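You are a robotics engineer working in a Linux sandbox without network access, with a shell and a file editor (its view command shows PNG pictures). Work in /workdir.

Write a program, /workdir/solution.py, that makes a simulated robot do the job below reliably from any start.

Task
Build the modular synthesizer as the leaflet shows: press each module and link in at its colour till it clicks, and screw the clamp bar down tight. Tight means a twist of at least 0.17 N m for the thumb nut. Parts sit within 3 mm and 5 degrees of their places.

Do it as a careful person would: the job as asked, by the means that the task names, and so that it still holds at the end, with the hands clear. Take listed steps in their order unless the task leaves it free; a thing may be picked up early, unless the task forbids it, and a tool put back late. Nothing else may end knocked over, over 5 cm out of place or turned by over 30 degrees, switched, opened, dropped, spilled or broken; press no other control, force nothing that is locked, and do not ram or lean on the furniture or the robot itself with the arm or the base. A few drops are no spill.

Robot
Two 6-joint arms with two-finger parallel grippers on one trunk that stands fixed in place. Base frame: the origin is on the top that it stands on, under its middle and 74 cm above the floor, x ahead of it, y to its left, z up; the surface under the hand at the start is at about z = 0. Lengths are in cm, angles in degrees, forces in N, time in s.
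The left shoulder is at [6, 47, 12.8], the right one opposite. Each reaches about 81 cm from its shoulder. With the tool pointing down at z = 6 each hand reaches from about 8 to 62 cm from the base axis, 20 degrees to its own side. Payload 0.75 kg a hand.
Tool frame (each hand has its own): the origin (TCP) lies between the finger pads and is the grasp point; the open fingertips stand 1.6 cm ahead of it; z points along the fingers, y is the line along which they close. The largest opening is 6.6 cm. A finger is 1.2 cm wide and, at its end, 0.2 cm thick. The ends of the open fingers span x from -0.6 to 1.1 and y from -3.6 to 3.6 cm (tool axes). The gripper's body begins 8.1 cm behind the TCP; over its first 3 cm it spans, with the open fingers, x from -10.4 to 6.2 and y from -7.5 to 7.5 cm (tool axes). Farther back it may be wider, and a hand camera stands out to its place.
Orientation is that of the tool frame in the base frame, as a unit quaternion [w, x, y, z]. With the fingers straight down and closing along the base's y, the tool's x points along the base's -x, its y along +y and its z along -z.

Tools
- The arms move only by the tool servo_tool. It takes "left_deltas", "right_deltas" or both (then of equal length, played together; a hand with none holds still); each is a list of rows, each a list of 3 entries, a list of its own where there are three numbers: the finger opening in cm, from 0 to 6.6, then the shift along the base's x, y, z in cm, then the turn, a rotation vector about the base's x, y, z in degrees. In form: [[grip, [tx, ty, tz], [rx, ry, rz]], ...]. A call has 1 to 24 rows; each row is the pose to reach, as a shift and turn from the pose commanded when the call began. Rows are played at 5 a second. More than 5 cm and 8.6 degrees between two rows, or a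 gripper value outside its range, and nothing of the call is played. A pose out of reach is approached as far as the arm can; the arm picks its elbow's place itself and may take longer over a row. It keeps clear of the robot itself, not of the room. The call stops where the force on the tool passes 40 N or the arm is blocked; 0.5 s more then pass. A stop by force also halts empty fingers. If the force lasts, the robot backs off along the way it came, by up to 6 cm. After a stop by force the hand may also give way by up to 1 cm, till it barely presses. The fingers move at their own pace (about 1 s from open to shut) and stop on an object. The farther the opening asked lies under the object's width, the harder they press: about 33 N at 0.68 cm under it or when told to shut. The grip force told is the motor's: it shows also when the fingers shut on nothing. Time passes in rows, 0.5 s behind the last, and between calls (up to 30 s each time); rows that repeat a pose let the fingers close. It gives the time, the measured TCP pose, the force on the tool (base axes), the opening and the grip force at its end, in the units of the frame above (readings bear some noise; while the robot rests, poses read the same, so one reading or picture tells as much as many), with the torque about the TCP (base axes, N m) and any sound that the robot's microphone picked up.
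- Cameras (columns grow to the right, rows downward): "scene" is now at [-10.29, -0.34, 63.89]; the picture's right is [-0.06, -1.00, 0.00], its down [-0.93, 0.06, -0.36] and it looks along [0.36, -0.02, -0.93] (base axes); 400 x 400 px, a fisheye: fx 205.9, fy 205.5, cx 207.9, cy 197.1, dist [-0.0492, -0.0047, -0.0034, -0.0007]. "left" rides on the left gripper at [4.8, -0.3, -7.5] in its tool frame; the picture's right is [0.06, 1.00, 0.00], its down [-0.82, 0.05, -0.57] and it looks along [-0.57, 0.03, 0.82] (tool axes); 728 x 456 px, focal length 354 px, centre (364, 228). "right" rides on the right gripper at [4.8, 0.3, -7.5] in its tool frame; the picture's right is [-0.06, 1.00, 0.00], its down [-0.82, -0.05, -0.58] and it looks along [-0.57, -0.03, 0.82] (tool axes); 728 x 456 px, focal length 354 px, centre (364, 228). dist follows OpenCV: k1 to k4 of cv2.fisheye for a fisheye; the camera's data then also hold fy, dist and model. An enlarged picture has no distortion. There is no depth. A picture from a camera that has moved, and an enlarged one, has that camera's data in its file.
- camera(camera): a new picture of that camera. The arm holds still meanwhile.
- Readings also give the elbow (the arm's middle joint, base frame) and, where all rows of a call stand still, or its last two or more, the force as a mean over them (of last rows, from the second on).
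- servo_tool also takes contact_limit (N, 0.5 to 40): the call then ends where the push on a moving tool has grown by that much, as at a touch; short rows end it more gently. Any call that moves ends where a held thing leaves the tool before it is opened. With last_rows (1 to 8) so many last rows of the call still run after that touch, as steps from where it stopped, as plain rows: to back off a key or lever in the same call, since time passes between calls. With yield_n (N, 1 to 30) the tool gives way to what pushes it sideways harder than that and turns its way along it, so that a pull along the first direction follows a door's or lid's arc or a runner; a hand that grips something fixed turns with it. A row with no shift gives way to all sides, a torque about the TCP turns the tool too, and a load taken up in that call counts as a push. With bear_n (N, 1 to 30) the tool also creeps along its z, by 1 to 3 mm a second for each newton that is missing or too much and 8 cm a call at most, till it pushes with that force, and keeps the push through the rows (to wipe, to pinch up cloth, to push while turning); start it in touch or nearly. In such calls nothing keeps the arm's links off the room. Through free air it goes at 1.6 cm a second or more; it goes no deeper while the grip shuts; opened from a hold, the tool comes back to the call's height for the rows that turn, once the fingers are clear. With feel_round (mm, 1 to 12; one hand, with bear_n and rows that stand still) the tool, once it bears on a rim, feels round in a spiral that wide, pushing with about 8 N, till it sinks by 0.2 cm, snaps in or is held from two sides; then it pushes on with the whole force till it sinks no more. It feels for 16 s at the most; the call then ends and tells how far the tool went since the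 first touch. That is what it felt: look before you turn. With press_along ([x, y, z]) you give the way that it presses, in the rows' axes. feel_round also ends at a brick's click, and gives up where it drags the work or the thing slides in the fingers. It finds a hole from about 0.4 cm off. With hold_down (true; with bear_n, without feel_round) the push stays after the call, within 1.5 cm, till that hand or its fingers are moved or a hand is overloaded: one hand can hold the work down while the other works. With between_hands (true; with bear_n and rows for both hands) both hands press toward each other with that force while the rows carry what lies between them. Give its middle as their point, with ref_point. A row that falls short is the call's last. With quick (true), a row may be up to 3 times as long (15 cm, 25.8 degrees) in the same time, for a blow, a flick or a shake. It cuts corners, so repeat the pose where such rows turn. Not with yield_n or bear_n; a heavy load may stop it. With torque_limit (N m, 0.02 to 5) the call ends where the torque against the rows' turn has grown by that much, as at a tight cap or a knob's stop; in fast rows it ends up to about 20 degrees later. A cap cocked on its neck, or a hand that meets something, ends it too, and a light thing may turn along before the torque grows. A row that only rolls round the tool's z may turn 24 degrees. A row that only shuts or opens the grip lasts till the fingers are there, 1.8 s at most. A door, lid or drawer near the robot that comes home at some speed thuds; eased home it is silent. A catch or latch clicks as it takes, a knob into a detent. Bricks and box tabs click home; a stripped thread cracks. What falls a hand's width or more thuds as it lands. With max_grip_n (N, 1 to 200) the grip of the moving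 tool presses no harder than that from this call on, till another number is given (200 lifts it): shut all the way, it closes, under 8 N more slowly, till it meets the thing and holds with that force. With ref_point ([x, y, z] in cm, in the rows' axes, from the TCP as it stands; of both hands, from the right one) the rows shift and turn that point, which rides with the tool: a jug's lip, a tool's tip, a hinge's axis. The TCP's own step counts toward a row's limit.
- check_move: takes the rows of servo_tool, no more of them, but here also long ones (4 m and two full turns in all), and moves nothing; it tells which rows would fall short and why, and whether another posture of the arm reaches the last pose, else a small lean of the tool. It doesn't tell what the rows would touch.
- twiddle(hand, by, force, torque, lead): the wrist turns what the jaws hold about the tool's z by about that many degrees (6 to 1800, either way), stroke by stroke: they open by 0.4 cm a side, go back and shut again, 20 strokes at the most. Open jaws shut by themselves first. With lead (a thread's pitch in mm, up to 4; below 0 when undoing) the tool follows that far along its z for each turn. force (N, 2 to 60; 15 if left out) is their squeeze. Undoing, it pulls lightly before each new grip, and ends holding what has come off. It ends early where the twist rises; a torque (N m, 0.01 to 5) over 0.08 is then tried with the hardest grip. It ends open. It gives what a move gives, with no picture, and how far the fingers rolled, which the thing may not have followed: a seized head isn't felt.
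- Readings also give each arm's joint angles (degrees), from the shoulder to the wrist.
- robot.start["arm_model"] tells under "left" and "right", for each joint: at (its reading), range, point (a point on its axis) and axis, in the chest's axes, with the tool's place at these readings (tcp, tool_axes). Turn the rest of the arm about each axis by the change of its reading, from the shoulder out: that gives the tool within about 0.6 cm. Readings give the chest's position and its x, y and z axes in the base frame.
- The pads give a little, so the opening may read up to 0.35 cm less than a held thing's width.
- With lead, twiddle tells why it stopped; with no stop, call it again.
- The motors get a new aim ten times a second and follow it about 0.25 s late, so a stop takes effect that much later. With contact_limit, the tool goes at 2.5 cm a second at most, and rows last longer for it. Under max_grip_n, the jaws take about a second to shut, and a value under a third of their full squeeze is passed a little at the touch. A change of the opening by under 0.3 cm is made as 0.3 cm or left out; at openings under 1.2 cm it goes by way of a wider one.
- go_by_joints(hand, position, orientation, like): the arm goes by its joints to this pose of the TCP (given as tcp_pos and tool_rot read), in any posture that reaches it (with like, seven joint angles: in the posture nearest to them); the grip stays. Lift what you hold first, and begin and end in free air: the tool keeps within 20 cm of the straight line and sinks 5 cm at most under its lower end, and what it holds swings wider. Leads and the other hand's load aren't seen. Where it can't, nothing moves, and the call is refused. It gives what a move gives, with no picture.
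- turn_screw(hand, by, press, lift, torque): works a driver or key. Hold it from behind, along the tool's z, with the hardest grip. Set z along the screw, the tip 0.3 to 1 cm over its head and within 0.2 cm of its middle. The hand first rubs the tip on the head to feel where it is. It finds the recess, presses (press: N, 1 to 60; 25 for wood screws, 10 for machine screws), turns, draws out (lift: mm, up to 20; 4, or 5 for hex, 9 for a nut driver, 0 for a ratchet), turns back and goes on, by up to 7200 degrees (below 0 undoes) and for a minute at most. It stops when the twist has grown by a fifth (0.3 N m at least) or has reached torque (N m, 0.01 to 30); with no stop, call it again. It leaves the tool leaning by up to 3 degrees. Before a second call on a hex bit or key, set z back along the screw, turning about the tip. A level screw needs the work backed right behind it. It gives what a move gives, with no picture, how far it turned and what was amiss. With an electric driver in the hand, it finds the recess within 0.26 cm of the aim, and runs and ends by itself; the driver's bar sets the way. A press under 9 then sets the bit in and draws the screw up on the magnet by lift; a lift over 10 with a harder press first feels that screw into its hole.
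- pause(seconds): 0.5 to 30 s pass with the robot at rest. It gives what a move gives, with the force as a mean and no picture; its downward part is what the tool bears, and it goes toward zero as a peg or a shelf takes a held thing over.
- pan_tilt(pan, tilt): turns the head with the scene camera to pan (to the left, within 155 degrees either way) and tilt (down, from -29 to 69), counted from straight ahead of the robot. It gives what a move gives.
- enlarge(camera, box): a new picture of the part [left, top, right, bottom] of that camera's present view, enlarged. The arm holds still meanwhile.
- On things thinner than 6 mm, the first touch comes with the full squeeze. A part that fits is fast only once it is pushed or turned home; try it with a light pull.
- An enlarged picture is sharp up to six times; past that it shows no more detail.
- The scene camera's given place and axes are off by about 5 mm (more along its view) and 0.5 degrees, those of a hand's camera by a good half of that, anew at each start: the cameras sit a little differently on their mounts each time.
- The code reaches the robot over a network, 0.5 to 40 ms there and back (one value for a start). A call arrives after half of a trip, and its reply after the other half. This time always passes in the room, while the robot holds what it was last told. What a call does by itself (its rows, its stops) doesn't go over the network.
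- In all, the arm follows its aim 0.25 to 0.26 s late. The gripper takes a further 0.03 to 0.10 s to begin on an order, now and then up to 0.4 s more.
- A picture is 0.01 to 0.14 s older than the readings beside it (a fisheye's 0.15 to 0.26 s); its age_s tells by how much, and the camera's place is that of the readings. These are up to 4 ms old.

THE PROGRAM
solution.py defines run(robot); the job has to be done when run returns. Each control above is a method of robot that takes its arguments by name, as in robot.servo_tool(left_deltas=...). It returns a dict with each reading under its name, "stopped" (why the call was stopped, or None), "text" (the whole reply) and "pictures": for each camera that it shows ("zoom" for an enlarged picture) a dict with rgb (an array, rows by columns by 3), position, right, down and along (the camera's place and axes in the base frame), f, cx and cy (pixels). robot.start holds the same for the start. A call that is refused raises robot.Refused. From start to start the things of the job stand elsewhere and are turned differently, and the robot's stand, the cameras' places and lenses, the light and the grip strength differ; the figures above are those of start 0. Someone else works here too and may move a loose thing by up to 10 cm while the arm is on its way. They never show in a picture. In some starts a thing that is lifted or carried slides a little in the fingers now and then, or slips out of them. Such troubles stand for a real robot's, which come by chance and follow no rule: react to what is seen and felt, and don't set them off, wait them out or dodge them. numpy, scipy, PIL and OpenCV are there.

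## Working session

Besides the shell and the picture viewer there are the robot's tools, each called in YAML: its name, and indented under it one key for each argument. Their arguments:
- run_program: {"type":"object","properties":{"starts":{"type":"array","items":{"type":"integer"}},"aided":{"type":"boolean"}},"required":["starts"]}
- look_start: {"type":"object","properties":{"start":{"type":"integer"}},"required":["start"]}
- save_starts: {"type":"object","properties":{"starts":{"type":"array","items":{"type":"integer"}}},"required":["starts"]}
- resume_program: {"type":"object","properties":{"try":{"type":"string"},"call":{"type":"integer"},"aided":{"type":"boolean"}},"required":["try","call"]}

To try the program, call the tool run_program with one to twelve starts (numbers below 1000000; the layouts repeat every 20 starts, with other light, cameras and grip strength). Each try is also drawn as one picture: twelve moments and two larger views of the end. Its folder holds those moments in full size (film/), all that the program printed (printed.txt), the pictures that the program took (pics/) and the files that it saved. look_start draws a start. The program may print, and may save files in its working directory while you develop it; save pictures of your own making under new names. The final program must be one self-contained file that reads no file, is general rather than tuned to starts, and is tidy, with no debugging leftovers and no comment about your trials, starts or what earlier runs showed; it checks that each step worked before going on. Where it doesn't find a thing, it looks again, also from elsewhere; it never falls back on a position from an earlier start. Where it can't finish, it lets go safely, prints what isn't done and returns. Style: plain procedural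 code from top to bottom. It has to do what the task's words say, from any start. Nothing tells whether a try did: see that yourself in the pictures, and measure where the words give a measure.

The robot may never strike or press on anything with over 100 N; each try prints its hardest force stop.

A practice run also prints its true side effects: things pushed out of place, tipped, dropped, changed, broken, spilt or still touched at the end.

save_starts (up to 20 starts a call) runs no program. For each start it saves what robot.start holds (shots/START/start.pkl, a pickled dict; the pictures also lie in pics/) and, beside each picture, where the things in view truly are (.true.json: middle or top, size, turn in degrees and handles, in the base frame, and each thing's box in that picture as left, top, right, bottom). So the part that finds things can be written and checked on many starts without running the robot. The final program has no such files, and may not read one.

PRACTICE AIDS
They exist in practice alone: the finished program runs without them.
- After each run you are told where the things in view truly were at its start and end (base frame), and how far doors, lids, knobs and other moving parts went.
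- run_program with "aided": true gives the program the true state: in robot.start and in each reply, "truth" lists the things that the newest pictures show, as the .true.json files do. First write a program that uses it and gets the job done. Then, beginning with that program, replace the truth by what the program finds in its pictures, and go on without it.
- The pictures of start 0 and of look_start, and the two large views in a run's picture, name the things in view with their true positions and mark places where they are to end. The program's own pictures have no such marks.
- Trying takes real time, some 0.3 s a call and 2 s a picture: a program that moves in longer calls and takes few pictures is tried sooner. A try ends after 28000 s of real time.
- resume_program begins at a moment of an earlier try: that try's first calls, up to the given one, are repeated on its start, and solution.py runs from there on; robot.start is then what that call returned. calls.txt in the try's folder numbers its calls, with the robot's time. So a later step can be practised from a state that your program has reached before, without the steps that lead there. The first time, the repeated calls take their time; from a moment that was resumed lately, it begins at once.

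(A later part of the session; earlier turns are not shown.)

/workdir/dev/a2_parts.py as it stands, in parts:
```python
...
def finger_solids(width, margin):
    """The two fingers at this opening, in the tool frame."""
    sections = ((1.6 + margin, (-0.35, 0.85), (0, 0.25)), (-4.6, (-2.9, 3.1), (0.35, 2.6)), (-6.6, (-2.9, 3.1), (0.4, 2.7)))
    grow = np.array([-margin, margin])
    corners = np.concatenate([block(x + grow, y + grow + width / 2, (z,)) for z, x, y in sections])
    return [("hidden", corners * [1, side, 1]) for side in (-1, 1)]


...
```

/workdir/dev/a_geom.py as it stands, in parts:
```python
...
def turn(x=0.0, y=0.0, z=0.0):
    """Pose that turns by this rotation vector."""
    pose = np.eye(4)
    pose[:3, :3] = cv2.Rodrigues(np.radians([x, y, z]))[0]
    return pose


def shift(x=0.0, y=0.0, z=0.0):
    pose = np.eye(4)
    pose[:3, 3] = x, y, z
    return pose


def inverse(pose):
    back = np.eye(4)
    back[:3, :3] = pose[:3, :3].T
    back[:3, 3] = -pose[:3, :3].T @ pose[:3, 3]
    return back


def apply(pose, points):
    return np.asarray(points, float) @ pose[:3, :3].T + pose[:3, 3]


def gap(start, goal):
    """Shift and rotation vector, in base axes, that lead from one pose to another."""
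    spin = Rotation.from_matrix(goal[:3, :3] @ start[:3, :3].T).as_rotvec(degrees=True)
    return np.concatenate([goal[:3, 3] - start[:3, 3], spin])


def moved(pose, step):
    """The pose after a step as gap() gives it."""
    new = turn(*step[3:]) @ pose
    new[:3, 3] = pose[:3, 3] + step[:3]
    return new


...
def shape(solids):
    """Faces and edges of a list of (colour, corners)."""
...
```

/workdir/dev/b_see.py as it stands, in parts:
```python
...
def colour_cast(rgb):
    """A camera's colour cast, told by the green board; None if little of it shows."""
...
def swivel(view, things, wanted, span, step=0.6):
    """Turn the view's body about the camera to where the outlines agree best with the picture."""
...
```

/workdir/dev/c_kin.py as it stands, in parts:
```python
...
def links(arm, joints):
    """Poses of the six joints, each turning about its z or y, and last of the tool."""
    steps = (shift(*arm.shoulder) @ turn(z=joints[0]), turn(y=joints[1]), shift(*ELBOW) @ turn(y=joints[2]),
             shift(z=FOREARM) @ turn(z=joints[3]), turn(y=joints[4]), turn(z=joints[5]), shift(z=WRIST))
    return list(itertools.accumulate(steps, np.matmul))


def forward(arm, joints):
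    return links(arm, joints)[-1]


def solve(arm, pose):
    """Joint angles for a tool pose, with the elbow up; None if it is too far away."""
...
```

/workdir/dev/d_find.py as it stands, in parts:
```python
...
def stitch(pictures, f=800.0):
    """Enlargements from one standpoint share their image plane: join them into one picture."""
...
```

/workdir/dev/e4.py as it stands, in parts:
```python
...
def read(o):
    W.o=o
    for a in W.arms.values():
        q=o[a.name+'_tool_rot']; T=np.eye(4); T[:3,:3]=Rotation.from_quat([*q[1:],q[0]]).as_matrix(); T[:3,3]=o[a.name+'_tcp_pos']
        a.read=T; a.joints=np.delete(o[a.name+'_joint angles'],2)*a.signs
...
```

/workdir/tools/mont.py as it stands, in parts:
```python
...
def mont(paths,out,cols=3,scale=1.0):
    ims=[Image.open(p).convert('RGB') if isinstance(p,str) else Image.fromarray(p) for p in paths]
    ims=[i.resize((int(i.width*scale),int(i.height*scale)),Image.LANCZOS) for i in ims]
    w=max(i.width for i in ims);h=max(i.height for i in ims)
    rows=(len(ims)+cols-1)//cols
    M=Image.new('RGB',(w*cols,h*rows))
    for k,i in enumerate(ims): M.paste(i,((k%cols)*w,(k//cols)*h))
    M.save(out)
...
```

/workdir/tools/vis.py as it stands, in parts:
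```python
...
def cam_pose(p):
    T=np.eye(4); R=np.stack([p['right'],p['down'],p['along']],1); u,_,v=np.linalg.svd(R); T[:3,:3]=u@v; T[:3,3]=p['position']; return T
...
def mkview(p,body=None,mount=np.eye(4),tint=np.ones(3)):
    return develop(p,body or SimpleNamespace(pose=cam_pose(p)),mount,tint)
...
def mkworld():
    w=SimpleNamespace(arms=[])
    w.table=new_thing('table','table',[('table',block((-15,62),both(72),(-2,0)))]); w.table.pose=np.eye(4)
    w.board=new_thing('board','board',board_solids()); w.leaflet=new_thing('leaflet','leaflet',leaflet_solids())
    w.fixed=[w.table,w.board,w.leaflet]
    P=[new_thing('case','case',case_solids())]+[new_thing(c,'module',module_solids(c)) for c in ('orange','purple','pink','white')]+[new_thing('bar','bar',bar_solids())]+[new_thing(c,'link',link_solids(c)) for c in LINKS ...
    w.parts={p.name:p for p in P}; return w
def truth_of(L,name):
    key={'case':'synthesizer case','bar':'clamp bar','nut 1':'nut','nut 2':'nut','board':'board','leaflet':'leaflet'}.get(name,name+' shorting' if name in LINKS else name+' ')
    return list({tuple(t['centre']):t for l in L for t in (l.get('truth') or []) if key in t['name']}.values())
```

```bash
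cd /workdir; cat dev/e4.py tools/vis.py tools/mont.py; cat /tmp/t.py
```

```text
import pickle
W=SimpleNamespace(log=[])
def read(o):
    W.o=o
    for a in W.arms.values():
        q=o[a.name+'_tool_rot']; T=np.eye(4); T[:3,:3]=Rotation.from_quat([*q[1:],q[0]]).as_matrix(); T[:3,3]=o[a.name+'_tcp_pos']
        a.read=T; a.joints=np.delete(o[a.name+'_joint angles'],2)*a.signs
def init(robot):
    W.robot=robot; s=robot.start
    W.arms={h:SimpleNamespace(name=h,shoulder=np.array([6,k*47,12.8]),signs=np.array([-k,1,1,-k,1,-k]),grip=6.6) for h,k in(('left',1),('right',-1))}
    read(s)
    for a in W.arms.values(): a.aim=a.read.copy()
def play(a,poses,**kw):
    for i in range(0,len(poses),24):
        ch=poses[i:i+24]; g=[gap(a.aim,p) for p in ch]
        read(W.robot.servo_tool(**{a.name+'_deltas':[[a.grip,x[:3].tolist(),x[3:].tolist()] for x in g]},**kw))
        a.aim=ch[-1]
        if W.o['stopped']: print('STOP',W.o['stopped']); a.aim=a.read.copy(); return
def jmove(a,q1):
    q0=solve(a,a.aim); n=1
    while True:
        P=[forward(a,q0+(q1-q0)*k/n) for k in range(n+1)]
        G=np.array([gap(p,r) for p,r in zip(P,P[1:])])
        if np.linalg.norm(G[:,:3],axis=1).max()<3.5 and np.linalg.norm(G[:,3:],axis=1).max()<8: break
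        n+=1
    play(a,P[1:]+[P[-1]]*2)
def snap(cam,box=None,tag=''):
    o=W.robot.camera(camera=cam) if box is None else W.robot.enlarge(camera=cam,box=[float(b) for b in box])
    p=o['pictures'][cam if box is None else 'zoom']
    note(tag,cam=cam,pic=p,truth=o.get('truth')); return p
def note(tag,**kw):
    W.log.append(dict(tag=tag,o={k:v for k,v in W.o.items() if k not in('pictures','truth')},arms={h:dict(aim=a.aim.copy(),read=a.read.copy(),joints=a.joints.copy()) for h,a in W.arms.items()},**kw))
def fish(p,X):
    X=np.atleast_2d(X)-p['position']; c=np.stack([X@p['right'],X@p['down'],X@p['along']],-1)
    r=np.hypot(c[:,0],c[:,1]); t=np.arctan2(r,c[:,2]); k=p['dist']
    td=t*(1+k[0]*t**2+k[1]*t**4+k[2]*t**6+k[3]*t**8)
    return np.stack([p['f']*td*c[:,0]/r+p['cx'],p['fy']*td*c[:,1]/r+p['cy']],-1)
def park(a): 
    k=np.sign(a.shoulder[1]); jmove(a,solve(a,shift(26,k*56,30)@DOWN))
def survey(robot):
    for a in W.arms.values(): park(a)
    read(robot.pan_tilt(pan=0,tilt=62))
    p=snap('scene',tag='fish')
    for x in (37,13):
        for y in (29,-2,-33):
            u=fish(p,np.array([x,y,0.]))[0]; snap('scene',[u[0]-52,u[1]-52,u[0]+52,u[1]+52],'tile')
    return p
def run(robot):
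    init(robot); p=survey(robot)
    th={(t['name'],tuple(t['centre'])):t for l in W.log for t in l['truth']}
    case=[t for t in th.values() if t['name']=='synthesizer case'][0]['centre']
    for t in th.values():
        if any(w in t['name'] for w in('module','link','nut','case','bar')) and 'stock' not in t['name']:
            u=fish(p,np.array(t['centre'],float))[0]; r=36 if t['size'][0]>15 else 25
            snap('scene',[u[0]-r,u[1]-r,u[0]+r,u[1]+r],t['name'])
    rng=np.random.default_rng(int(abs(robot.start['left_tcp_pos'][0])*100))
    for a in W.arms.values():
        k=np.sign(a.shoulder[1]); n=0
        while n<9:
            yaw=rng.uniform(-110,110); 
            T=shift(rng.uniform(18,34),case[1]+k*rng.uniform(-4,24),rng.uniform(15,21))@turn(z=yaw)@turn(y=rng.uniform(-35,20))@DOWN
            q=solve(a,T)
            if q is None or (q<LOW).any() or (q>HIGH).any() or q[2]<22: continue
            q0=solve(a,a.aim)
            pts=np.concatenate([apply(forward(a,q0+(q-q0)*s),block((-10.4,6.2),(-7.5,7.5),(-14,-8)).tolist()+[[0,0,2]]) for s in np.linspace(0,1,12)])
            if (pts[:,0]>43+0.36*pts[:,2]).any() or pts[:,2].min()<11.5: continue
            eye=apply(T,[4.8,0,-7.5]); d=T[:3,:3]@[-.42,0,.9]; hit=eye+d*(3-eye[2])/d[2]
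            if size(hit[:2]-np.array(case[:2]))>(12 if n%3 else 22): continue
            jmove(a,q); snap(a.name,tag='cal'); n+=1
        jmove(a,solve(a,shift(24,k*25,26)@DOWN)); park(a)
    pickle.dump(W.log,open('log.pkl','wb'))
import pickle,sys,json,time,copy,glob
sys.path.insert(0,'/workdir/tools')
from mont import mont
for f in ('a_geom','a2_parts','b_see','c_kin','d_find'): exec(open(f'/workdir/dev/{f}.py').read())
np.set_printoptions(precision=2,suppress=True,linewidth=160)
def cam_pose(p):
    T=np.eye(4); R=np.stack([p['right'],p['down'],p['along']],1); u,_,v=np.linalg.svd(R); T[:3,:3]=u@v; T[:3,3]=p['position']; return T
def read_pose(o,h):
    q=o[h+'_tool_rot']; T=np.eye(4); T[:3,:3]=Rotation.from_quat([*q[1:],q[0]]).as_matrix(); T[:3,3]=o[h+'_tcp_pos']; return T
def mkview(p,body=None,mount=np.eye(4),tint=np.ones(3)):
    return develop(p,body or SimpleNamespace(pose=cam_pose(p)),mount,tint)
def draw(view,things,wanted=None,scale=1,spacing=4):
    o=outline(view,things,wanted or things,spacing)
    im=cv2.resize(view.rgb.clip(0,255).astype(np.uint8),None,fx=scale,fy=scale,interpolation=cv2.INTER_CUBIC)
    for u in o.pixels:
        x,y=np.round((u+.5)*scale-.5).astype(int); im[y,x]=(0,255,255); im[min(y+1,len(im)-1),x]=(0,255,255)
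    return im
def mkworld():
    w=SimpleNamespace(arms=[])
    w.table=new_thing('table','table',[('table',block((-15,62),both(72),(-2,0)))]); w.table.pose=np.eye(4)
    w.board=new_thing('board','board',board_solids()); w.leaflet=new_thing('leaflet','leaflet',leaflet_solids())
    w.fixed=[w.table,w.board,w.leaflet]
    P=[new_thing('case','case',case_solids())]+[new_thing(c,'module',module_solids(c)) for c in ('orange','purple','pink','white')]+[new_thing('bar','bar',bar_solids())]+[new_thing(c,'link',link_solids(c)) for c in LINKS]+[new_thing(f'nut {i}','nut',nut_solids()) for i in (1,2)]
    w.parts={p.name:p for p in P}; return w
def truth_of(L,name):
    key={'case':'synthesizer case','bar':'clamp bar','nut 1':'nut','nut 2':'nut','board':'board','leaflet':'leaflet'}.get(name,name+' shorting' if name in LINKS else name+' ')
    return list({tuple(t['centre']):t for l in L for t in (l.get('truth') or []) if key in t['name']}.values())
import sys
from PIL import Image
def mont(paths,out,cols=3,scale=1.0):
    ims=[Image.open(p).convert('RGB') if isinstance(p,str) else Image.fromarray(p) for p in paths]
    ims=[i.resize((int(i.width*scale),int(i.height*scale)),Image.LANCZOS) for i in ims]
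    w=max(i.width for i in ims);h=max(i.height for i in ims)
    rows=(len(ims)+cols-1)//cols
    M=Image.new('RGB',(w*cols,h*rows))
    for k,i in enumerate(ims): M.paste(i,((k%cols)*w,(k//cols)*h))
    M.save(out)
if __name__=='__main__':
    mont(sys.argv[4:],sys.argv[1],int(sys.argv[2]),float(sys.argv[3]))
exec(open('tools/vis.py').read())
ims=[]
for f in sorted(glob.glob('runs/007_*/log.pkl')):
    L=pickle.load(open(f,'rb')); t0=time.time()
    p=stitch([l['pic'] for l in L if l['tag']=='tile']); v=mkview(p,tint=colour_cast(p['rgb'])); w=mkworld()
    ok=find_board(w,v); print(f[9:16],ok,gap(cam_pose(p),v.body.pose),w.board.pose[:2,3]-truth_of(L,'board')[0]['centre'][:2],round(w.board.match,2),w.leaflet.pose[:2,3]-truth_of(L,'leaflet')[0]['centre'][:2])
    out=[]
    for part in w.parts.values():
        if part.name=='blue': find_clutter(w,v)
        if find_part(w,v,part):
            fit([v],standing(w),[part],[(part,[1e-3]*6)],(3,))
            tr=min(truth_of(L,part.name),key=lambda t:size(middle(part)-t['centre']))
            d=middle(part)-tr['centre']; out.append(f"{part.name}:{size(d[:2]):.1f}/{d[2]:.1f} t{angle(part.pose[:3,2],UP)-tr['tilt']:.0f} m{part.match:.2f}")
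        else: out.append(part.name+' NONE')
    print('   ',' | '.join(out),round(time.time()-t0,1))
    pickle.dump((w,v.body),open('/tmp/w_'+f[9:16].strip('/')+'.pkl','wb'))
    ims.append(draw(v,standing(w),standing(w)[1:]))
print(ims[0].shape)
mont(ims[1:2]+ims[3:4],'view/a.png',1,1)
```

```bash
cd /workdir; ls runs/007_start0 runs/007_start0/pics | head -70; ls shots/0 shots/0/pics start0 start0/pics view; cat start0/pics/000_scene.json
```

```text
runs/007_start0:
calls.txt
film
film.png
log.pkl
pics
printed.txt
solution.py

runs/007_start0/pics:
000_left.json
000_left.png
000_right.json
000_right.png
000_scene.json
000_scene.png
006_scene.json
006_scene.png
007_zoom.json
007_zoom.png
008_zoom.json
008_zoom.png
009_zoom.json
009_zoom.png
010_zoom.json
010_zoom.png
011_zoom.json
011_zoom.png
012_zoom.json
012_zoom.png
013_zoom.json
013_zoom.png
014_zoom.json
014_zoom.png
015_zoom.json
015_zoom.png
016_zoom.json
016_zoom.png
017_zoom.json
017_zoom.png
018_zoom.json
018_zoom.png
019_zoom.json
019_zoom.png
020_zoom.json
020_zoom.png
021_zoom.json
021_zoom.png
022_zoom.json
022_zoom.png
023_zoom.json
023_zoom.png
026_left.json
026_left.png
028_left.json
028_left.png
031_left.json
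031_left.png
033_left.json
033_left.png
036_left.json
036_left.png
038_left.json
038_left.png
040_left.json
040_left.png
043_left.json
043_left.png
045_left.json
045_left.png
shots/0:
pics
start.pkl

shots/0/pics:
000_left.json
000_left.png
000_left.true.json
000_right.json
000_right.png
000_right.true.json
000_scene.json
000_scene.png
000_scene.true.json

start0:
pics

start0/pics:
000_left.json
000_left.png
000_right.json
000_right.png
000_scene.json
000_scene.png

view:
a.png
b.png
c.png
{"position": [-10.29, -0.34, 63.89], "right": [-0.0593, -0.9982, 0.0], "down": [-0.9304, 0.0552, -0.3624], "along": [0.3617, -0.0215, -0.932], "f": 205.9, "cx": 207.9, "cy": 197.1, "fy": 205.5, "dist": [-0.0492, -0.0047, -0.0034, -0.0007], "model": "fisheye", "age_s": 0.215}
```

View /workdir/start0/pics/000_scene.png

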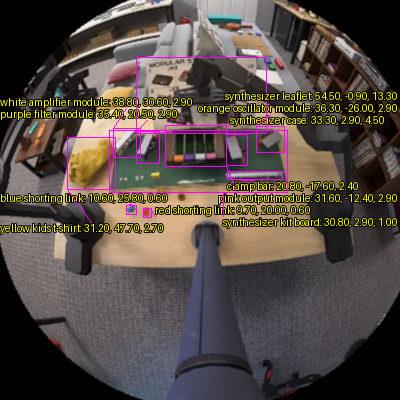

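```bash
cd /workdir; cat > /tmp/m.py <<'E'
exec(open('tools/vis.py').read())
ims=[]
for s in (0,14):
    L=pickle.load(open(f'runs/007_start{s}/log.pkl','rb'))
    p=stitch([l['pic'] for l in L if l['tag']=='tile']); ims.append(p['rgb']); print(p['rgb'].shape,[round(l['pic']['f']) for l in L if l['tag']=='tile'])
    if s==0:
        for t in {tuple(t['centre']):t for l in L for t in (l.get('truth') or [])}.values(): print(t)
mont(ims,'view/a.png',1,1)
E
python3 /tmp/m.py
```

```text
(882, 1459, 3) [605, 725, 574, 560, 718, 524]
{'name': 'synthesizer case', 'centre': [33.3, 2.9, 4.5], 'size': [20.6, 14.0, 6.7], 'yaw': -90.0, 'tilt': 0, 'foot_top_z': [1.1, 7.8]}
{'name': 'clamp bar', 'centre': [20.8, -17.6, 2.4], 'size': [20.0, 1.4, 0.9], 'yaw': -90.0, 'tilt': 0, 'foot_top_z': [1.9, 2.8]}
{'name': 'orange oscillator module', 'centre': [36.3, -26.0, 2.9], 'size': [3.6, 12.8, 6.0], 'yaw': -144.0, 'tilt': 86, 'foot_top_z': [0.9, 4.9]}
{'name': 'purple filter module', 'centre': [35.4, 20.5, 2.9], 'size': [3.6, 12.8, 6.0], 'yaw': 75.0, 'tilt': 86, 'foot_top_z': [0.9, 4.9]}
{'name': 'white amplifier module', 'centre': [38.8, 30.6, 2.9], 'size': [3.6, 12.8, 6.0], 'yaw': 56.0, 'tilt': 86, 'foot_top_z': [0.9, 4.9]}
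{'name': 'pink output module', 'centre': [31.6, -12.4, 2.9], 'size': [3.6, 12.8, 6.0], 'yaw': 98.0, 'tilt': 86, 'foot_top_z': [0.9, 4.9]}
{'name': 'red shorting link', 'centre': [9.7, 20.0, 0.6], 'size': [3.0, 1.2, 2.6], 'yaw': 174.0, 'tilt': 90, 'foot_top_z': [0.0, 1.2]}
{'name': 'blue shorting link', 'centre': [10.6, 25.8, 0.6], 'size': [3.0, 1.2, 2.6], 'yaw': 124.0, 'tilt': 90, 'foot_top_z': [0.0, 1.2]}
{'name': 'yellow kids t-shirt', 'centre': [31.2, 47.7, 2.7], 'corners': [[20.3, 48.0, 0.3], [38.0, 37.0, 4.3], [44.6, 45.6, 0.6], [27.8, 60.2, 0.5]], 'top_z': 8.7, 'own_corners': [[24.3, 49.2, 0.1], [37.8, 58.7, 0.7], [38.8, 45.0, 0.2], [31.0, 46.4, 0.1]], 'lies_open': 0.2, 'neck': [37.4, 44.9, 0.6]}
{'name': 'thumb nut', 'centre': [17.3, 15.2, 1.0], 'size': [2.5, 2.5, 1.6], 'yaw': -20.0, 'tilt': 15, 'foot_top_z': [-0.2, 2.1]}
{'name': 'thumb nut', 'centre': [14.4, 8.0, 0.8], 'size': [2.5, 2.5, 1.6], 'yaw': -151.0, 'tilt': 180, 'foot_top_z': [0.0, 1.6]}
{'name': 'yellow shorting link', 'centre': [22.3, 16.9, 2.4], 'size': [3.0, 1.2, 2.6], 'yaw': -90.0, 'tilt': 0, 'foot_top_z': [1.1, 3.7]}
{'name': 'synthesizer kit board', 'centre': [30.8, 2.9, 1.0], 'size': [66.0, 25.0, 1.9], 'yaw': -90.0, 'tilt': 0, 'foot_top_z': [0.0, 1.9]}
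{'name': 'synthesizer leaflet', 'centre': [54.5, -0.9, 13.3], 'size': [42.0, 19.3, 26.5], 'yaw': -90.0, 'tilt': 0, 'foot_top_z': [0.0, 26.5]}
{'name': 'stickers stock case', 'centre': [73.5, -25.0, 4.0], 'size': [12.0, 30.0, 8.0], 'yaw': 0.0, 'tilt': 0, 'foot_top_z': [0.0, 8.0]}
(883, 1458, 3) [605, 725, 573, 562, 718, 523]
```

View /workdir/view/a.png

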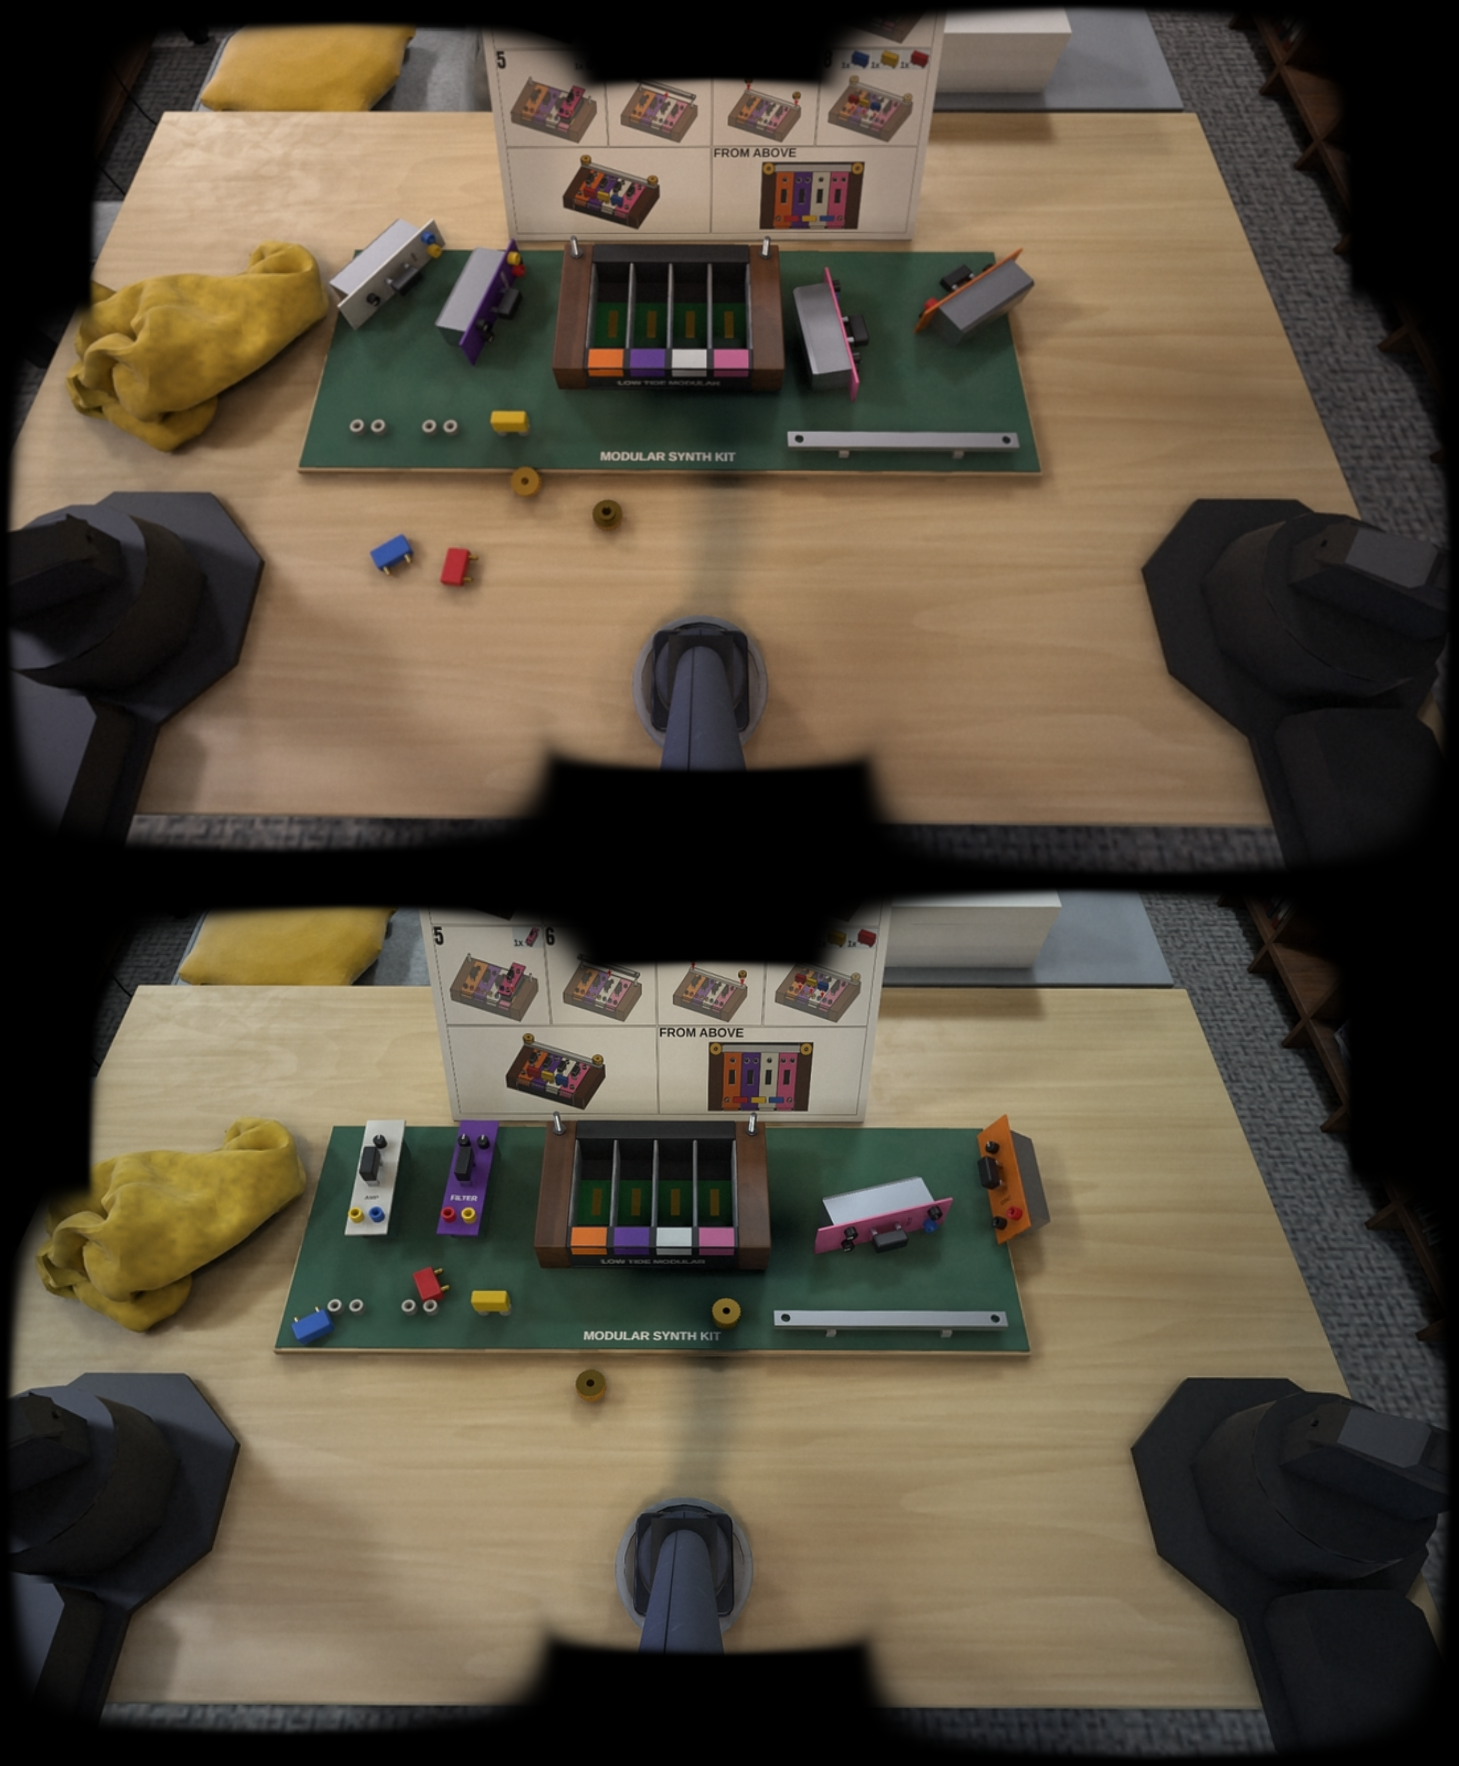

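```bash
cd /workdir; cat > /tmp/m.py <<'E'
import json,glob
for s in range(20):
    th={}
    for f in glob.glob(f'shots/{s}/pics/*.true.json'):
        d=json.load(open(f)); d=d if isinstance(d,list) else d.get('things',d)
        for t in d: th[(t['name'],tuple(t['centre']))]=t
    print(s,' '.join(f"{t['name'][:3]}({t['centre'][0]:.0f},{t['centre'][1]:.0f},y{t['yaw']:.0f},t{t['tilt']})" for k,t in sorted(th.items()) if 'nut' in t['name'] or 'module' in t['name']))
E
python3 /tmp/m.py
cat > /tmp/cal.py <<'E'
exec(open('tools/vis.py').read())
out={}
for f in sorted(glob.glob('runs/007_*/log.pkl')):
    L=pickle.load(open(f,'rb')); w=mkworld(); s=f[14:16].strip('/')
    tb=truth_of(L,'board')[0]; w.board.pose=shift(*tb['centre'][:2])@turn(z=tb['yaw'])
    tc=truth_of(L,'case')[0]; case=w.parts['case']; case.pose=shift(*tc['centre'][:2],5.3)@turn(z=tc['yaw'])
    tb=truth_of(L,'bar')[0]; bar=w.parts['bar']; bar.pose=shift(*tb['centre'][:2],1.9)@turn(z=tb['yaw'])
    want=[w.board,case,bar]; things=[w.table]+want
    for h in ('left','right'):
        ls=[l for l in L if l['tag']=='cal' and l['cam']==h]
        tints=[c for c in (colour_cast(l['pic']['rgb']) for l in ls) if c is not None]; tint=np.median(tints,0)
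        for l in ls:
            R=l['arms'][h]['read']; mount=inverse(R)@cam_pose(l['pic']); b=SimpleNamespace(pose=R.copy())
            v=mkview(l['pic'],b,mount,tint); v.riders=[(shape(finger_solids(6.6,.3)),np.eye(4))]
            swivel(v,things,want,7,.7)
            C=fit([v],things,want,[(b,[1,1,1,4,4,4])],(16,10,6,3,3))
            n=sum(t.sighted for t in want); m=sum(t.sighted*t.match for t in want)/max(n,1)
            out.setdefault((s,h),[]).append(dict(true=b.pose,C=C,n=n,m=m,mount=mount,**l['arms'][h]))
    print(s,[ (o['n'],round(o['m'],2)) for o in out[s,'left']][:9])
pickle.dump(out,open('/tmp/cal.pkl','wb'))
E
python3 /tmp/cal.py
```

```text
0 ora(36,-26,y-144,t86) pin(32,-12,y98,t86) pur(35,20,y75,t86) whi(39,31,y56,t86)
1 ora(39,-28,y-168,t86) pin(34,-14,y-93,t0) pur(34,20,y-92,t0) thu(13,6,y-75,t0) thu(14,-7,y-117,t0) whi(35,32,y-96,t86)
2 ora(33,-30,y-64,t88) pin(34,-14,y-93,t0) pur(34,20,y-92,t0) thu(13,9,y-69,t0) thu(15,2,y-45,t0) whi(34,28,y-88,t0)
3 ora(30,-38,y54,t86) pin(35,-28,y78,t86) pur(34,10,y-92,t0) thu(14,-24,y47,t0) whi(36,16,y98,t86)
4 ora(25,-39,y-1,t86) pin(33,-22,y84,t86) pur(34,10,y-92,t0) whi(36,20,y75,t86)
5 ora(36,-35,y147,t86) pin(34,-24,y-93,t0) pur(34,12,y-83,t86) whi(34,18,y-88,t0)
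6 ora(28,-26,y168,t86) pin(31,-11,y-93,t86) pur(34,20,y-92,t0) whi(33,31,y-82,t86)
7 ora(32,-28,y44,t86) pin(34,-14,y-93,t0) pur(34,20,y-92,t0) whi(36,27,y81,t86)
8 ora(38,-36,y140,t86) pin(34,-24,y-93,t0) pur(34,10,y-92,t0) thu(12,-6,y121,t0) thu(19,-6,y-166,t0) whi(38,20,y65,t86)
9 ora(34,-35,y-136,t86) pin(30,-24,y73,t86) pur(34,10,y-92,t0) whi(34,18,y-88,t0)
10 ora(41,-33,y-151,t86) pin(34,-17,y-89,t86) pur(36,12,y-97,t86) thu(12,0,y66,t0) thu(13,7,y83,t0) whi(36,28,y-81,t86)
11 ora(37,-25,y-152,t86) pin(34,-14,y-93,t0) pur(34,20,y-92,t0) whi(34,28,y-88,t0)
12 ora(40,-36,y-122,t86) pin(34,-24,y-93,t0) pur(34,10,y-92,t0) whi(36,17,y88,t86)
13 ora(33,-25,y-120,t86) pin(34,-14,y-93,t0) pur(34,20,y-92,t0) thu(13,-6,y-149,t0) whi(34,28,y-88,t0)
14 ora(36,-30,y-90,t63) pin(31,-18,y15,t86) pur(34,20,y-92,t0) thu(15,8,y-100,t0) whi(34,28,y-88,t0)
15 ora(26,-27,y-174,t86) pin(34,-14,y-93,t0) pur(34,20,y-92,t0) thu(24,-15,y66,t0) whi(34,28,y-88,t0)
16 ora(39,-37,y8,t86) pin(27,-28,y11,t86) pur(34,10,y-92,t0) whi(34,18,y-88,t0)
17 ora(37,-38,y21,t86) pin(36,-22,y97,t86) pur(34,10,y-92,t0) whi(34,18,y-88,t0)
18 ora(40,-23,y81,t86) pin(34,-14,y-93,t0) pur(34,20,y-92,t0) whi(34,28,y-88,t0)
19 ora(36,-30,y-78,t78) pin(34,-14,y-93,t0) pur(32,20,y-109,t86) whi(34,28,y-88,t0)
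0 [(535, np.float64(0.68)), (372, np.float64(0.55)), (550, np.float64(0.7)), (508, np.float64(0.64)), (392, np.float64(0.6)), (536, np.float64(0.72)), (403, np.float64(0.65)), (492, np.float64(0.7)), (420, np.float64(0.54))]
11 [(243, np.float64(0.76)), (484, np.float64(0.61)), (516, np.float64(0.66)), (372, np.float64(0.65)), (478, np.float64(0.83)), (437, np.float64(0.81)), (585, np.float64(0.64)), (402, np.float64(0.67)), (344, np.float64(0.71))]
12 [(424, np.float64(0.74)), (401, np.float64(0.82)), (308, np.float64(0.76)), (230, np.float64(0.78)), (406, np.float64(0.81)), (430, np.float64(0.75)), (389, np.float64(0.79)), (315, np.float64(0.79)), (353, np.float64(0.73))]
14 [(230, np.float64(0.77)), (402, np.float64(0.76)), (420, np.float64(0.76)), (314, np.float64(0.66)), (585, np.float64(0.7)), (518, np.float64(0.75)), (394, np.float64(0.76)), (497, np.float64(0.7)), (430, np.float64(0.8))]
16 [(361, np.float64(0.72)), (348, np.float64(0.71)), (288, np.float64(0.72)), (450, np.float64(0.69)), (411, np.float64(0.68)), (276, np.float64(0.68)), (193, np.float64(0.77)), (600, np.float64(0.66)), (518, np.float64(0.8))]
19 [(319, np.float64(0.89)), (469, np.float64(0.8)), (539, np.float64(0.82)), (549, np.float64(0.8)), (397, np.float64(0.84)), (384, np.float64(0.86)), (258, np.float64(0.81)), (372, np.float64(0.86)), (429, np.float64(0.89))]
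2 [(309, np.float64(0.77)), (431, np.float64(0.75)), (389, np.float64(0.76)), (499, np.float64(0.72)), (388, np.float64(0.67)), (500, np.float64(0.76)), (499, np.float64(0.83)), (471, np.float64(0.67)), (542, np.float64(0.68))]
6 [(654, np.float64(0.67)), (459, np.float64(0.82)), (524, np.float64(0.78)), (321, np.float64(0.77)), (435, np.float64(0.77)), (412, np.float64(0.73)), (404, np.float64(0.79)), (429, np.float64(0.71)), (406, np.float64(0.82))]
```

```bash
cd /workdir; cat > /tmp/cal2.py <<'E'
exec(open('tools/vis.py').read())
from scipy.optimize import least_squares
out=pickle.load(open('/tmp/cal.pkl','rb'))
ARM={h:SimpleNamespace(shoulder=np.array([6,k*47,12.8])) for h,k in(('left',1),('right',-1))}
for key in [('12','left'),('12','right'),('6','right')]:
    a=ARM[key[1]]; print(key)
    for o in out[key]:
        q=solve(a,o['read']); qt=solve(a,o['true']); qa=solve(a,o['aim'])
        print(np.round(q).astype(int),'true-read',qt-q,'read-aim',q-qa,round(o['m'],2),np.round(np.sqrt(np.diag(o['C']))[[0,3]],2))
E
python3 /tmp/cal2.py
```

```text
('12', 'left')
[-79  18  79  15  65 -40] true-read [-0.68 -1.13  1.29  0.3  -1.77  2.89] read-aim [ 0.25 -0.84  1.78 -0.58 -0.47  0.96] 0.74 [0.03 0.1 ]
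[-54   7  96 -20  56  42] true-read [ 0.16 -0.97  1.22 -0.46 -1.4   4.37] read-aim [ 0.34  0.9  -0.43 -1.33  1.57  0.69] 0.82 [0.02 0.06]
[-76  -5 112  23  56 -57] true-read [-1.65 -0.9   1.27  1.5  -1.46  1.53] read-aim [ 0.08 -0.52  0.65 -0.35 -0.31  0.8 ] 0.76 [0.04 0.07]
[-67   8  87  -2  85 -98] true-read [-1.43 -0.37 -0.01  0.51 -1.03  2.34] read-aim [-0.63 -0.62  0.46  1.    0.38  0.02] 0.78 [0.06 0.1 ]
[-55  21  65  -5  84  18] true-read [-0.67 -2.43  3.63  0.9  -3.35  3.22] read-aim [ 0.34 -0.06  0.1  -1.24  1.01  0.23] 0.81 [0.04 0.07]
[ -73   41   36   -3  100 -134] true-read [-1.19 -0.55  0.43  0.61 -1.65  2.67] read-aim [-0.26  0.5  -0.53  1.48  1.3  -0.06] 0.75 [0.03 0.06]
[-73  29  68  -4  60   6] true-read [-0.22 -1.12  1.41 -0.33 -1.94  3.85] read-aim [ 0.17  1.08  0.55 -1.36  0.13  0.75] 0.79 [0.03 0.06]
[-64  32  53  -4  78   8] true-read [-0.49 -2.15  3.24  0.4  -2.84  3.18] read-aim [ 0.28 -0.65  1.82 -1.26 -0.39  0.15] 0.79 [0.04 0.07]
[-64  23  68   4  79 -23] true-read [-1.13 -2.83  4.3   1.21 -3.7   2.63] read-aim [ 0.44  0.38  1.22 -0.84 -0.93  0.7 ] 0.73 [0.05 0.13]
('12', 'right')
[ 45  -2 102  14  67 -44] true-read [-2.14  0.13 -0.94  2.52  3.07 -1.97] read-aim [-0.77 -0.27 -0.85  1.24  1.98 -0.43] 0.71 [0.03 0.07]
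[ 68  33  47 -14 106 113] true-read [-0.85 -0.32 -0.54  2.19  2.41 -0.85] read-aim [ 0.43  0.21 -0.25 -1.17  0.44 -0.27] 0.75 [0.04 0.12]
[54 15 81  4 88 52] true-read [-0.97 -0.11 -0.76  1.65  2.95 -0.59] read-aim [ 0.17  0.38 -0.2  -0.05  0.32  0.33] 0.73 [0.06 0.24]
[ 33 -11 112  23  75 -78] true-read [-2.53  0.78 -1.35  2.29  3.42 -2.16] read-aim [-0.37  1.09 -1.59  0.47  2.73  0.19] 0.66 [0.04 0.07]
[ 55  13  86   0  81 117] true-read [-1.12 -0.21 -0.59  2.28  2.61 -1.09] read-aim [ 0.32 -0.39  0.69 -1.15  0.38  0.46] 0.76 [0.03 0.09]
[ 64  26  60  -9 111 -34] true-read [-1.64  1.02 -2.8   1.85  3.95 -1.99] read-aim [-0.78  0.59 -1.17  1.24  1.6  -0.24] 0.8 [0.04 0.1 ]
[56 22 76  6 95 22] true-read [-1.54 -0.35 -0.41  2.25  2.64 -1.15] read-aim [-0.21  0.55  0.12  0.72  0.1  -0.38] 0.77 [0.04 0.12]
[59 22 67 -4 88 45] true-read [-1.35 -0.28 -0.53  2.29  2.73 -1.27] read-aim [-0.46 -0.31  1.55  0.38 -0.51 -0.72] 0.83 [0.08 0.23]
[ 48  22  67  11 101  47] true-read [-1.2  -1.3   1.06  1.66  1.53 -1.28] read-aim [-0.07 -0.71  0.43 -0.17 -0.37 -0.34] 0.86 [0.04 0.07]
('6', 'right')
[ 72  -1 104  -5  57  16] true-read [-0.98 -0.82  0.81  2.46 -0.44 -0.09] read-aim [-0.89 -0.99 -0.11  1.69  0.61 -1.95] 0.69 [0.03 0.09]
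[68 23 71 -1 82 21] true-read [-1.15 -0.67  0.7   2.7  -0.38  0.02] read-aim [-0.07 -0.82  1.14  0.81 -0.07 -0.95] 0.69 [0.02 0.09]
[62 22 73  2 87 45] true-read [-1.05 -0.69  0.92  2.19 -0.65 -0.2 ] read-aim [ 0.14  0.09  0.59  0.25 -0.35 -0.33] 0.62 [0.03 0.17]
[ 54  17  80   1  85 -44] true-read [-1.25 -0.72  0.77  2.54 -0.03 -0.18] read-aim [-0.35  1.42 -1.67  1.47  2.41 -0.35] 0.83 [0.02 0.04]
[ 59   2  93   5  74 -19] true-read [-0.87 -0.55  0.32  2.29  0.08  0.18] read-aim [-1.3   0.92 -1.35  1.68  1.9  -1.87] 0.74 [0.04 0.06]
[65  7 99  4 44 -6] true-read [-1.19 -0.63  0.63  3.29 -0.2  -0.7 ] read-aim [-1.12 -0.67 -0.28  2.77  0.97 -3.21] 0.72 [0.02 0.07]
[ 72   7  90   0  80 162] true-read [-2.05 -0.36 -0.05  3.14  0.64 -0.96] read-aim [ 0.59  0.34 -0.63 -1.68  2.18  0.75] 0.89 [0.11 0.18]
[ 72  39  45 -11  86  47] true-read [-1.02  0.85 -2.02  2.49  1.34  0.19] read-aim [-0.23 -1.38  2.72  0.65 -1.2   0.33] 0.76 [0.02 0.08]
[72 21 70  0 77  4] true-read [-0.82 -0.62  0.46  2.39 -0.03  0.45] read-aim [-0.31  0.96 -0.57  1.39  0.71 -0.48] 0.72 [0.03 0.07]
```

```bash
cd /workdir; cat > /tmp/cal2.py <<'E'
exec(open('tools/vis.py').read())
from scipy.optimize import least_squares
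out=pickle.load(open('/tmp/cal.pkl','rb'))
ARM={h:SimpleNamespace(shoulder=np.array([6,k*47,12.8])) for h,k in(('left',1),('right',-1))}
def torque(a,q):
    L=links(a,q); ax=[2,1,1,2,1,2]
    masses=[(1,apply(L[1],(2,0,20)),.8),(2,apply(L[2],(0,0,10)),.35),(3,apply(L[3],(0,0,-5)),.45),(5,apply(L[5],(0,0,7)),.9)]
    return np.array([sum(np.cross(p-L[j][:3,3],[0,0,-m*.0981])@L[j][:3,ax[j]] for i,p,m in masses if i>=j) for j in range(6)])
def resid(key,x,sag):
    a=ARM[key[1]]; R=[]
    for o in out[key]:
        q=solve(a,o['read']); t=o.setdefault('tq',torque(a,q))
        T=shift(*x[12:15])@forward(a,q+x[:6]+sag*t)@moved(np.eye(4),x[6:12])
        R.append(gap(T,o['true']))
    return np.array(R)
def fitk(key,sag,free):
    pr=np.array([2]*6+[.3]*3+[.4]*3+[.3]*3)
    f=lambda x:np.concatenate([(resid(key,x,sag)/[.1,.1,.1,.25,.25,.25]).ravel(),x/pr*np.where(free,1,1e3)])
    r=least_squares(f,np.zeros(15),loss='soft_l1',max_nfev=15); return r.x,r.cost
allr=[]
for key in out:
    x,c=fitk(key,np.zeros(6),np.arange(15)<15); r=resid(key,x,0)
    print(key,x,'rms',np.sqrt((r**2).mean(0)))
E
python3 /tmp/cal2.py
```

```text
('0', 'left') [-1.41  0.22  0.06  4.8  -1.7  -1.22  0.24  0.1  -0.32  0.05  0.01 -0.04 -0.57 -0.5   0.07] rms [0.08 0.09 0.1  0.18 0.28 0.1 ]
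('0', 'right') [ 0.99  0.09  0.22 -1.33 -1.77 -0.15  0.37 -0.1   0.06  0.26 -0.09 -0.01 -0.41  0.19  0.11] rms [0.05 0.08 0.06 0.12 0.24 0.1 ]
('11', 'left') [ 0.35 -0.34  0.53 -1.72 -1.08  0.78  0.16  0.15 -0.09 -0.16 -0.    0.03 -0.17  0.05  0.05] rms [0.06 0.05 0.08 0.18 0.36 0.06]
('11', 'right') [-0.48 -0.39 -0.22  1.43 -0.91 -2.76  0.52  0.26 -0.15  0.24  0.08  0.01 -0.25 -0.19 -0.02] rms [0.06 0.08 0.06 0.07 0.09 0.05]
('12', 'left') [-0.32 -0.3  -0.38  0.39 -0.98  3.31  0.47  0.06  0.08  0.04 -0.13  0.14 -0.35  0.08 -0.09] rms [0.11 0.1  0.08 0.13 0.44 0.12]
('12', 'right') [-0.95  0.06 -0.23  2.13  2.06 -0.83  0.21 -0.24 -0.36 -0.17  0.   -0.03  0.25 -0.09  0.05] rms [0.08 0.1  0.07 0.25 0.29 0.11]
('14', 'left') [ 2.24 -0.44  0.03 -5.87  0.88  0.01 -0.59 -0.15  0.49  0.4  -0.2  -0.    0.23  0.28 -0.14] rms [0.05 0.06 0.07 0.16 0.28 0.12]
('14', 'right') [ 0.48  0.46 -0.21 -0.56 -0.77  3.98  0.31  0.02  0.12 -0.26 -0.27  0.07 -0.03 -0.05  0.32] rms [0.04 0.09 0.11 0.09 0.29 0.12]
('16', 'left') [-0.16  0.16 -0.33  1.14  0.68 -0.47 -0.29  0.16  0.05  0.43 -0.19 -0.02 -0.02 -0.1  -0.23] rms [0.07 0.05 0.08 0.24 0.36 0.2 ]
('16', 'right') [-0.39 -0.05 -0.04  0.4   0.46  2.14 -0.43 -0.02 -0.07 -0.1   0.06  0.06  0.09 -0.03 -0.04] rms [0.14 0.15 0.04 0.29 0.41 0.27]
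('19', 'left') [ 0.95  0.12 -0.57 -3.1  -1.06  0.74  0.1  -0.31  0.1   0.13 -0.25  0.03 -0.52  0.29 -0.06] rms [0.07 0.05 0.05 0.29 0.21 0.09]
('19', 'right') [ 1.3  -0.14  0.88 -4.76  0.47 -2.42 -0.43 -0.22  0.2   0.67 -0.03 -0.06  0.31  0.63  0.01] rms [0.05 0.05 0.16 0.19 0.22 0.13]
('2', 'left') [ 0.88 -0.68  0.67 -2.11  1.14  1.82  0.19  0.18  0.29 -0.06 -0.18  0.05  0.61 -0.07 -0.1 ] rms [0.08 0.05 0.07 0.17 0.32 0.06]
('2', 'right') [ 0.07 -0.27  0.25 -0.37 -0.02  0.18 -0.13  0.15 -0.17 -0.14 -0.06  0.01  0.11  0.23 -0.09] rms [0.02 0.08 0.06 0.17 0.23 0.24]
('6', 'left') [ 0.95 -0.64  0.57 -3.37 -0.15  1.06  0.19 -0.12  0.01  0.17  0.42  0.04  0.24  0.14 -0.03] rms [0.04 0.04 0.05 0.14 0.11 0.11]
('6', 'right') [-0.95 -0.33  0.24  2.5  -0.02  0.13 -0.01  0.25  0.02 -0.01 -0.1   0.01  0.21 -0.25  0.07] rms [0.04 0.09 0.07 0.18 0.29 0.18]
```

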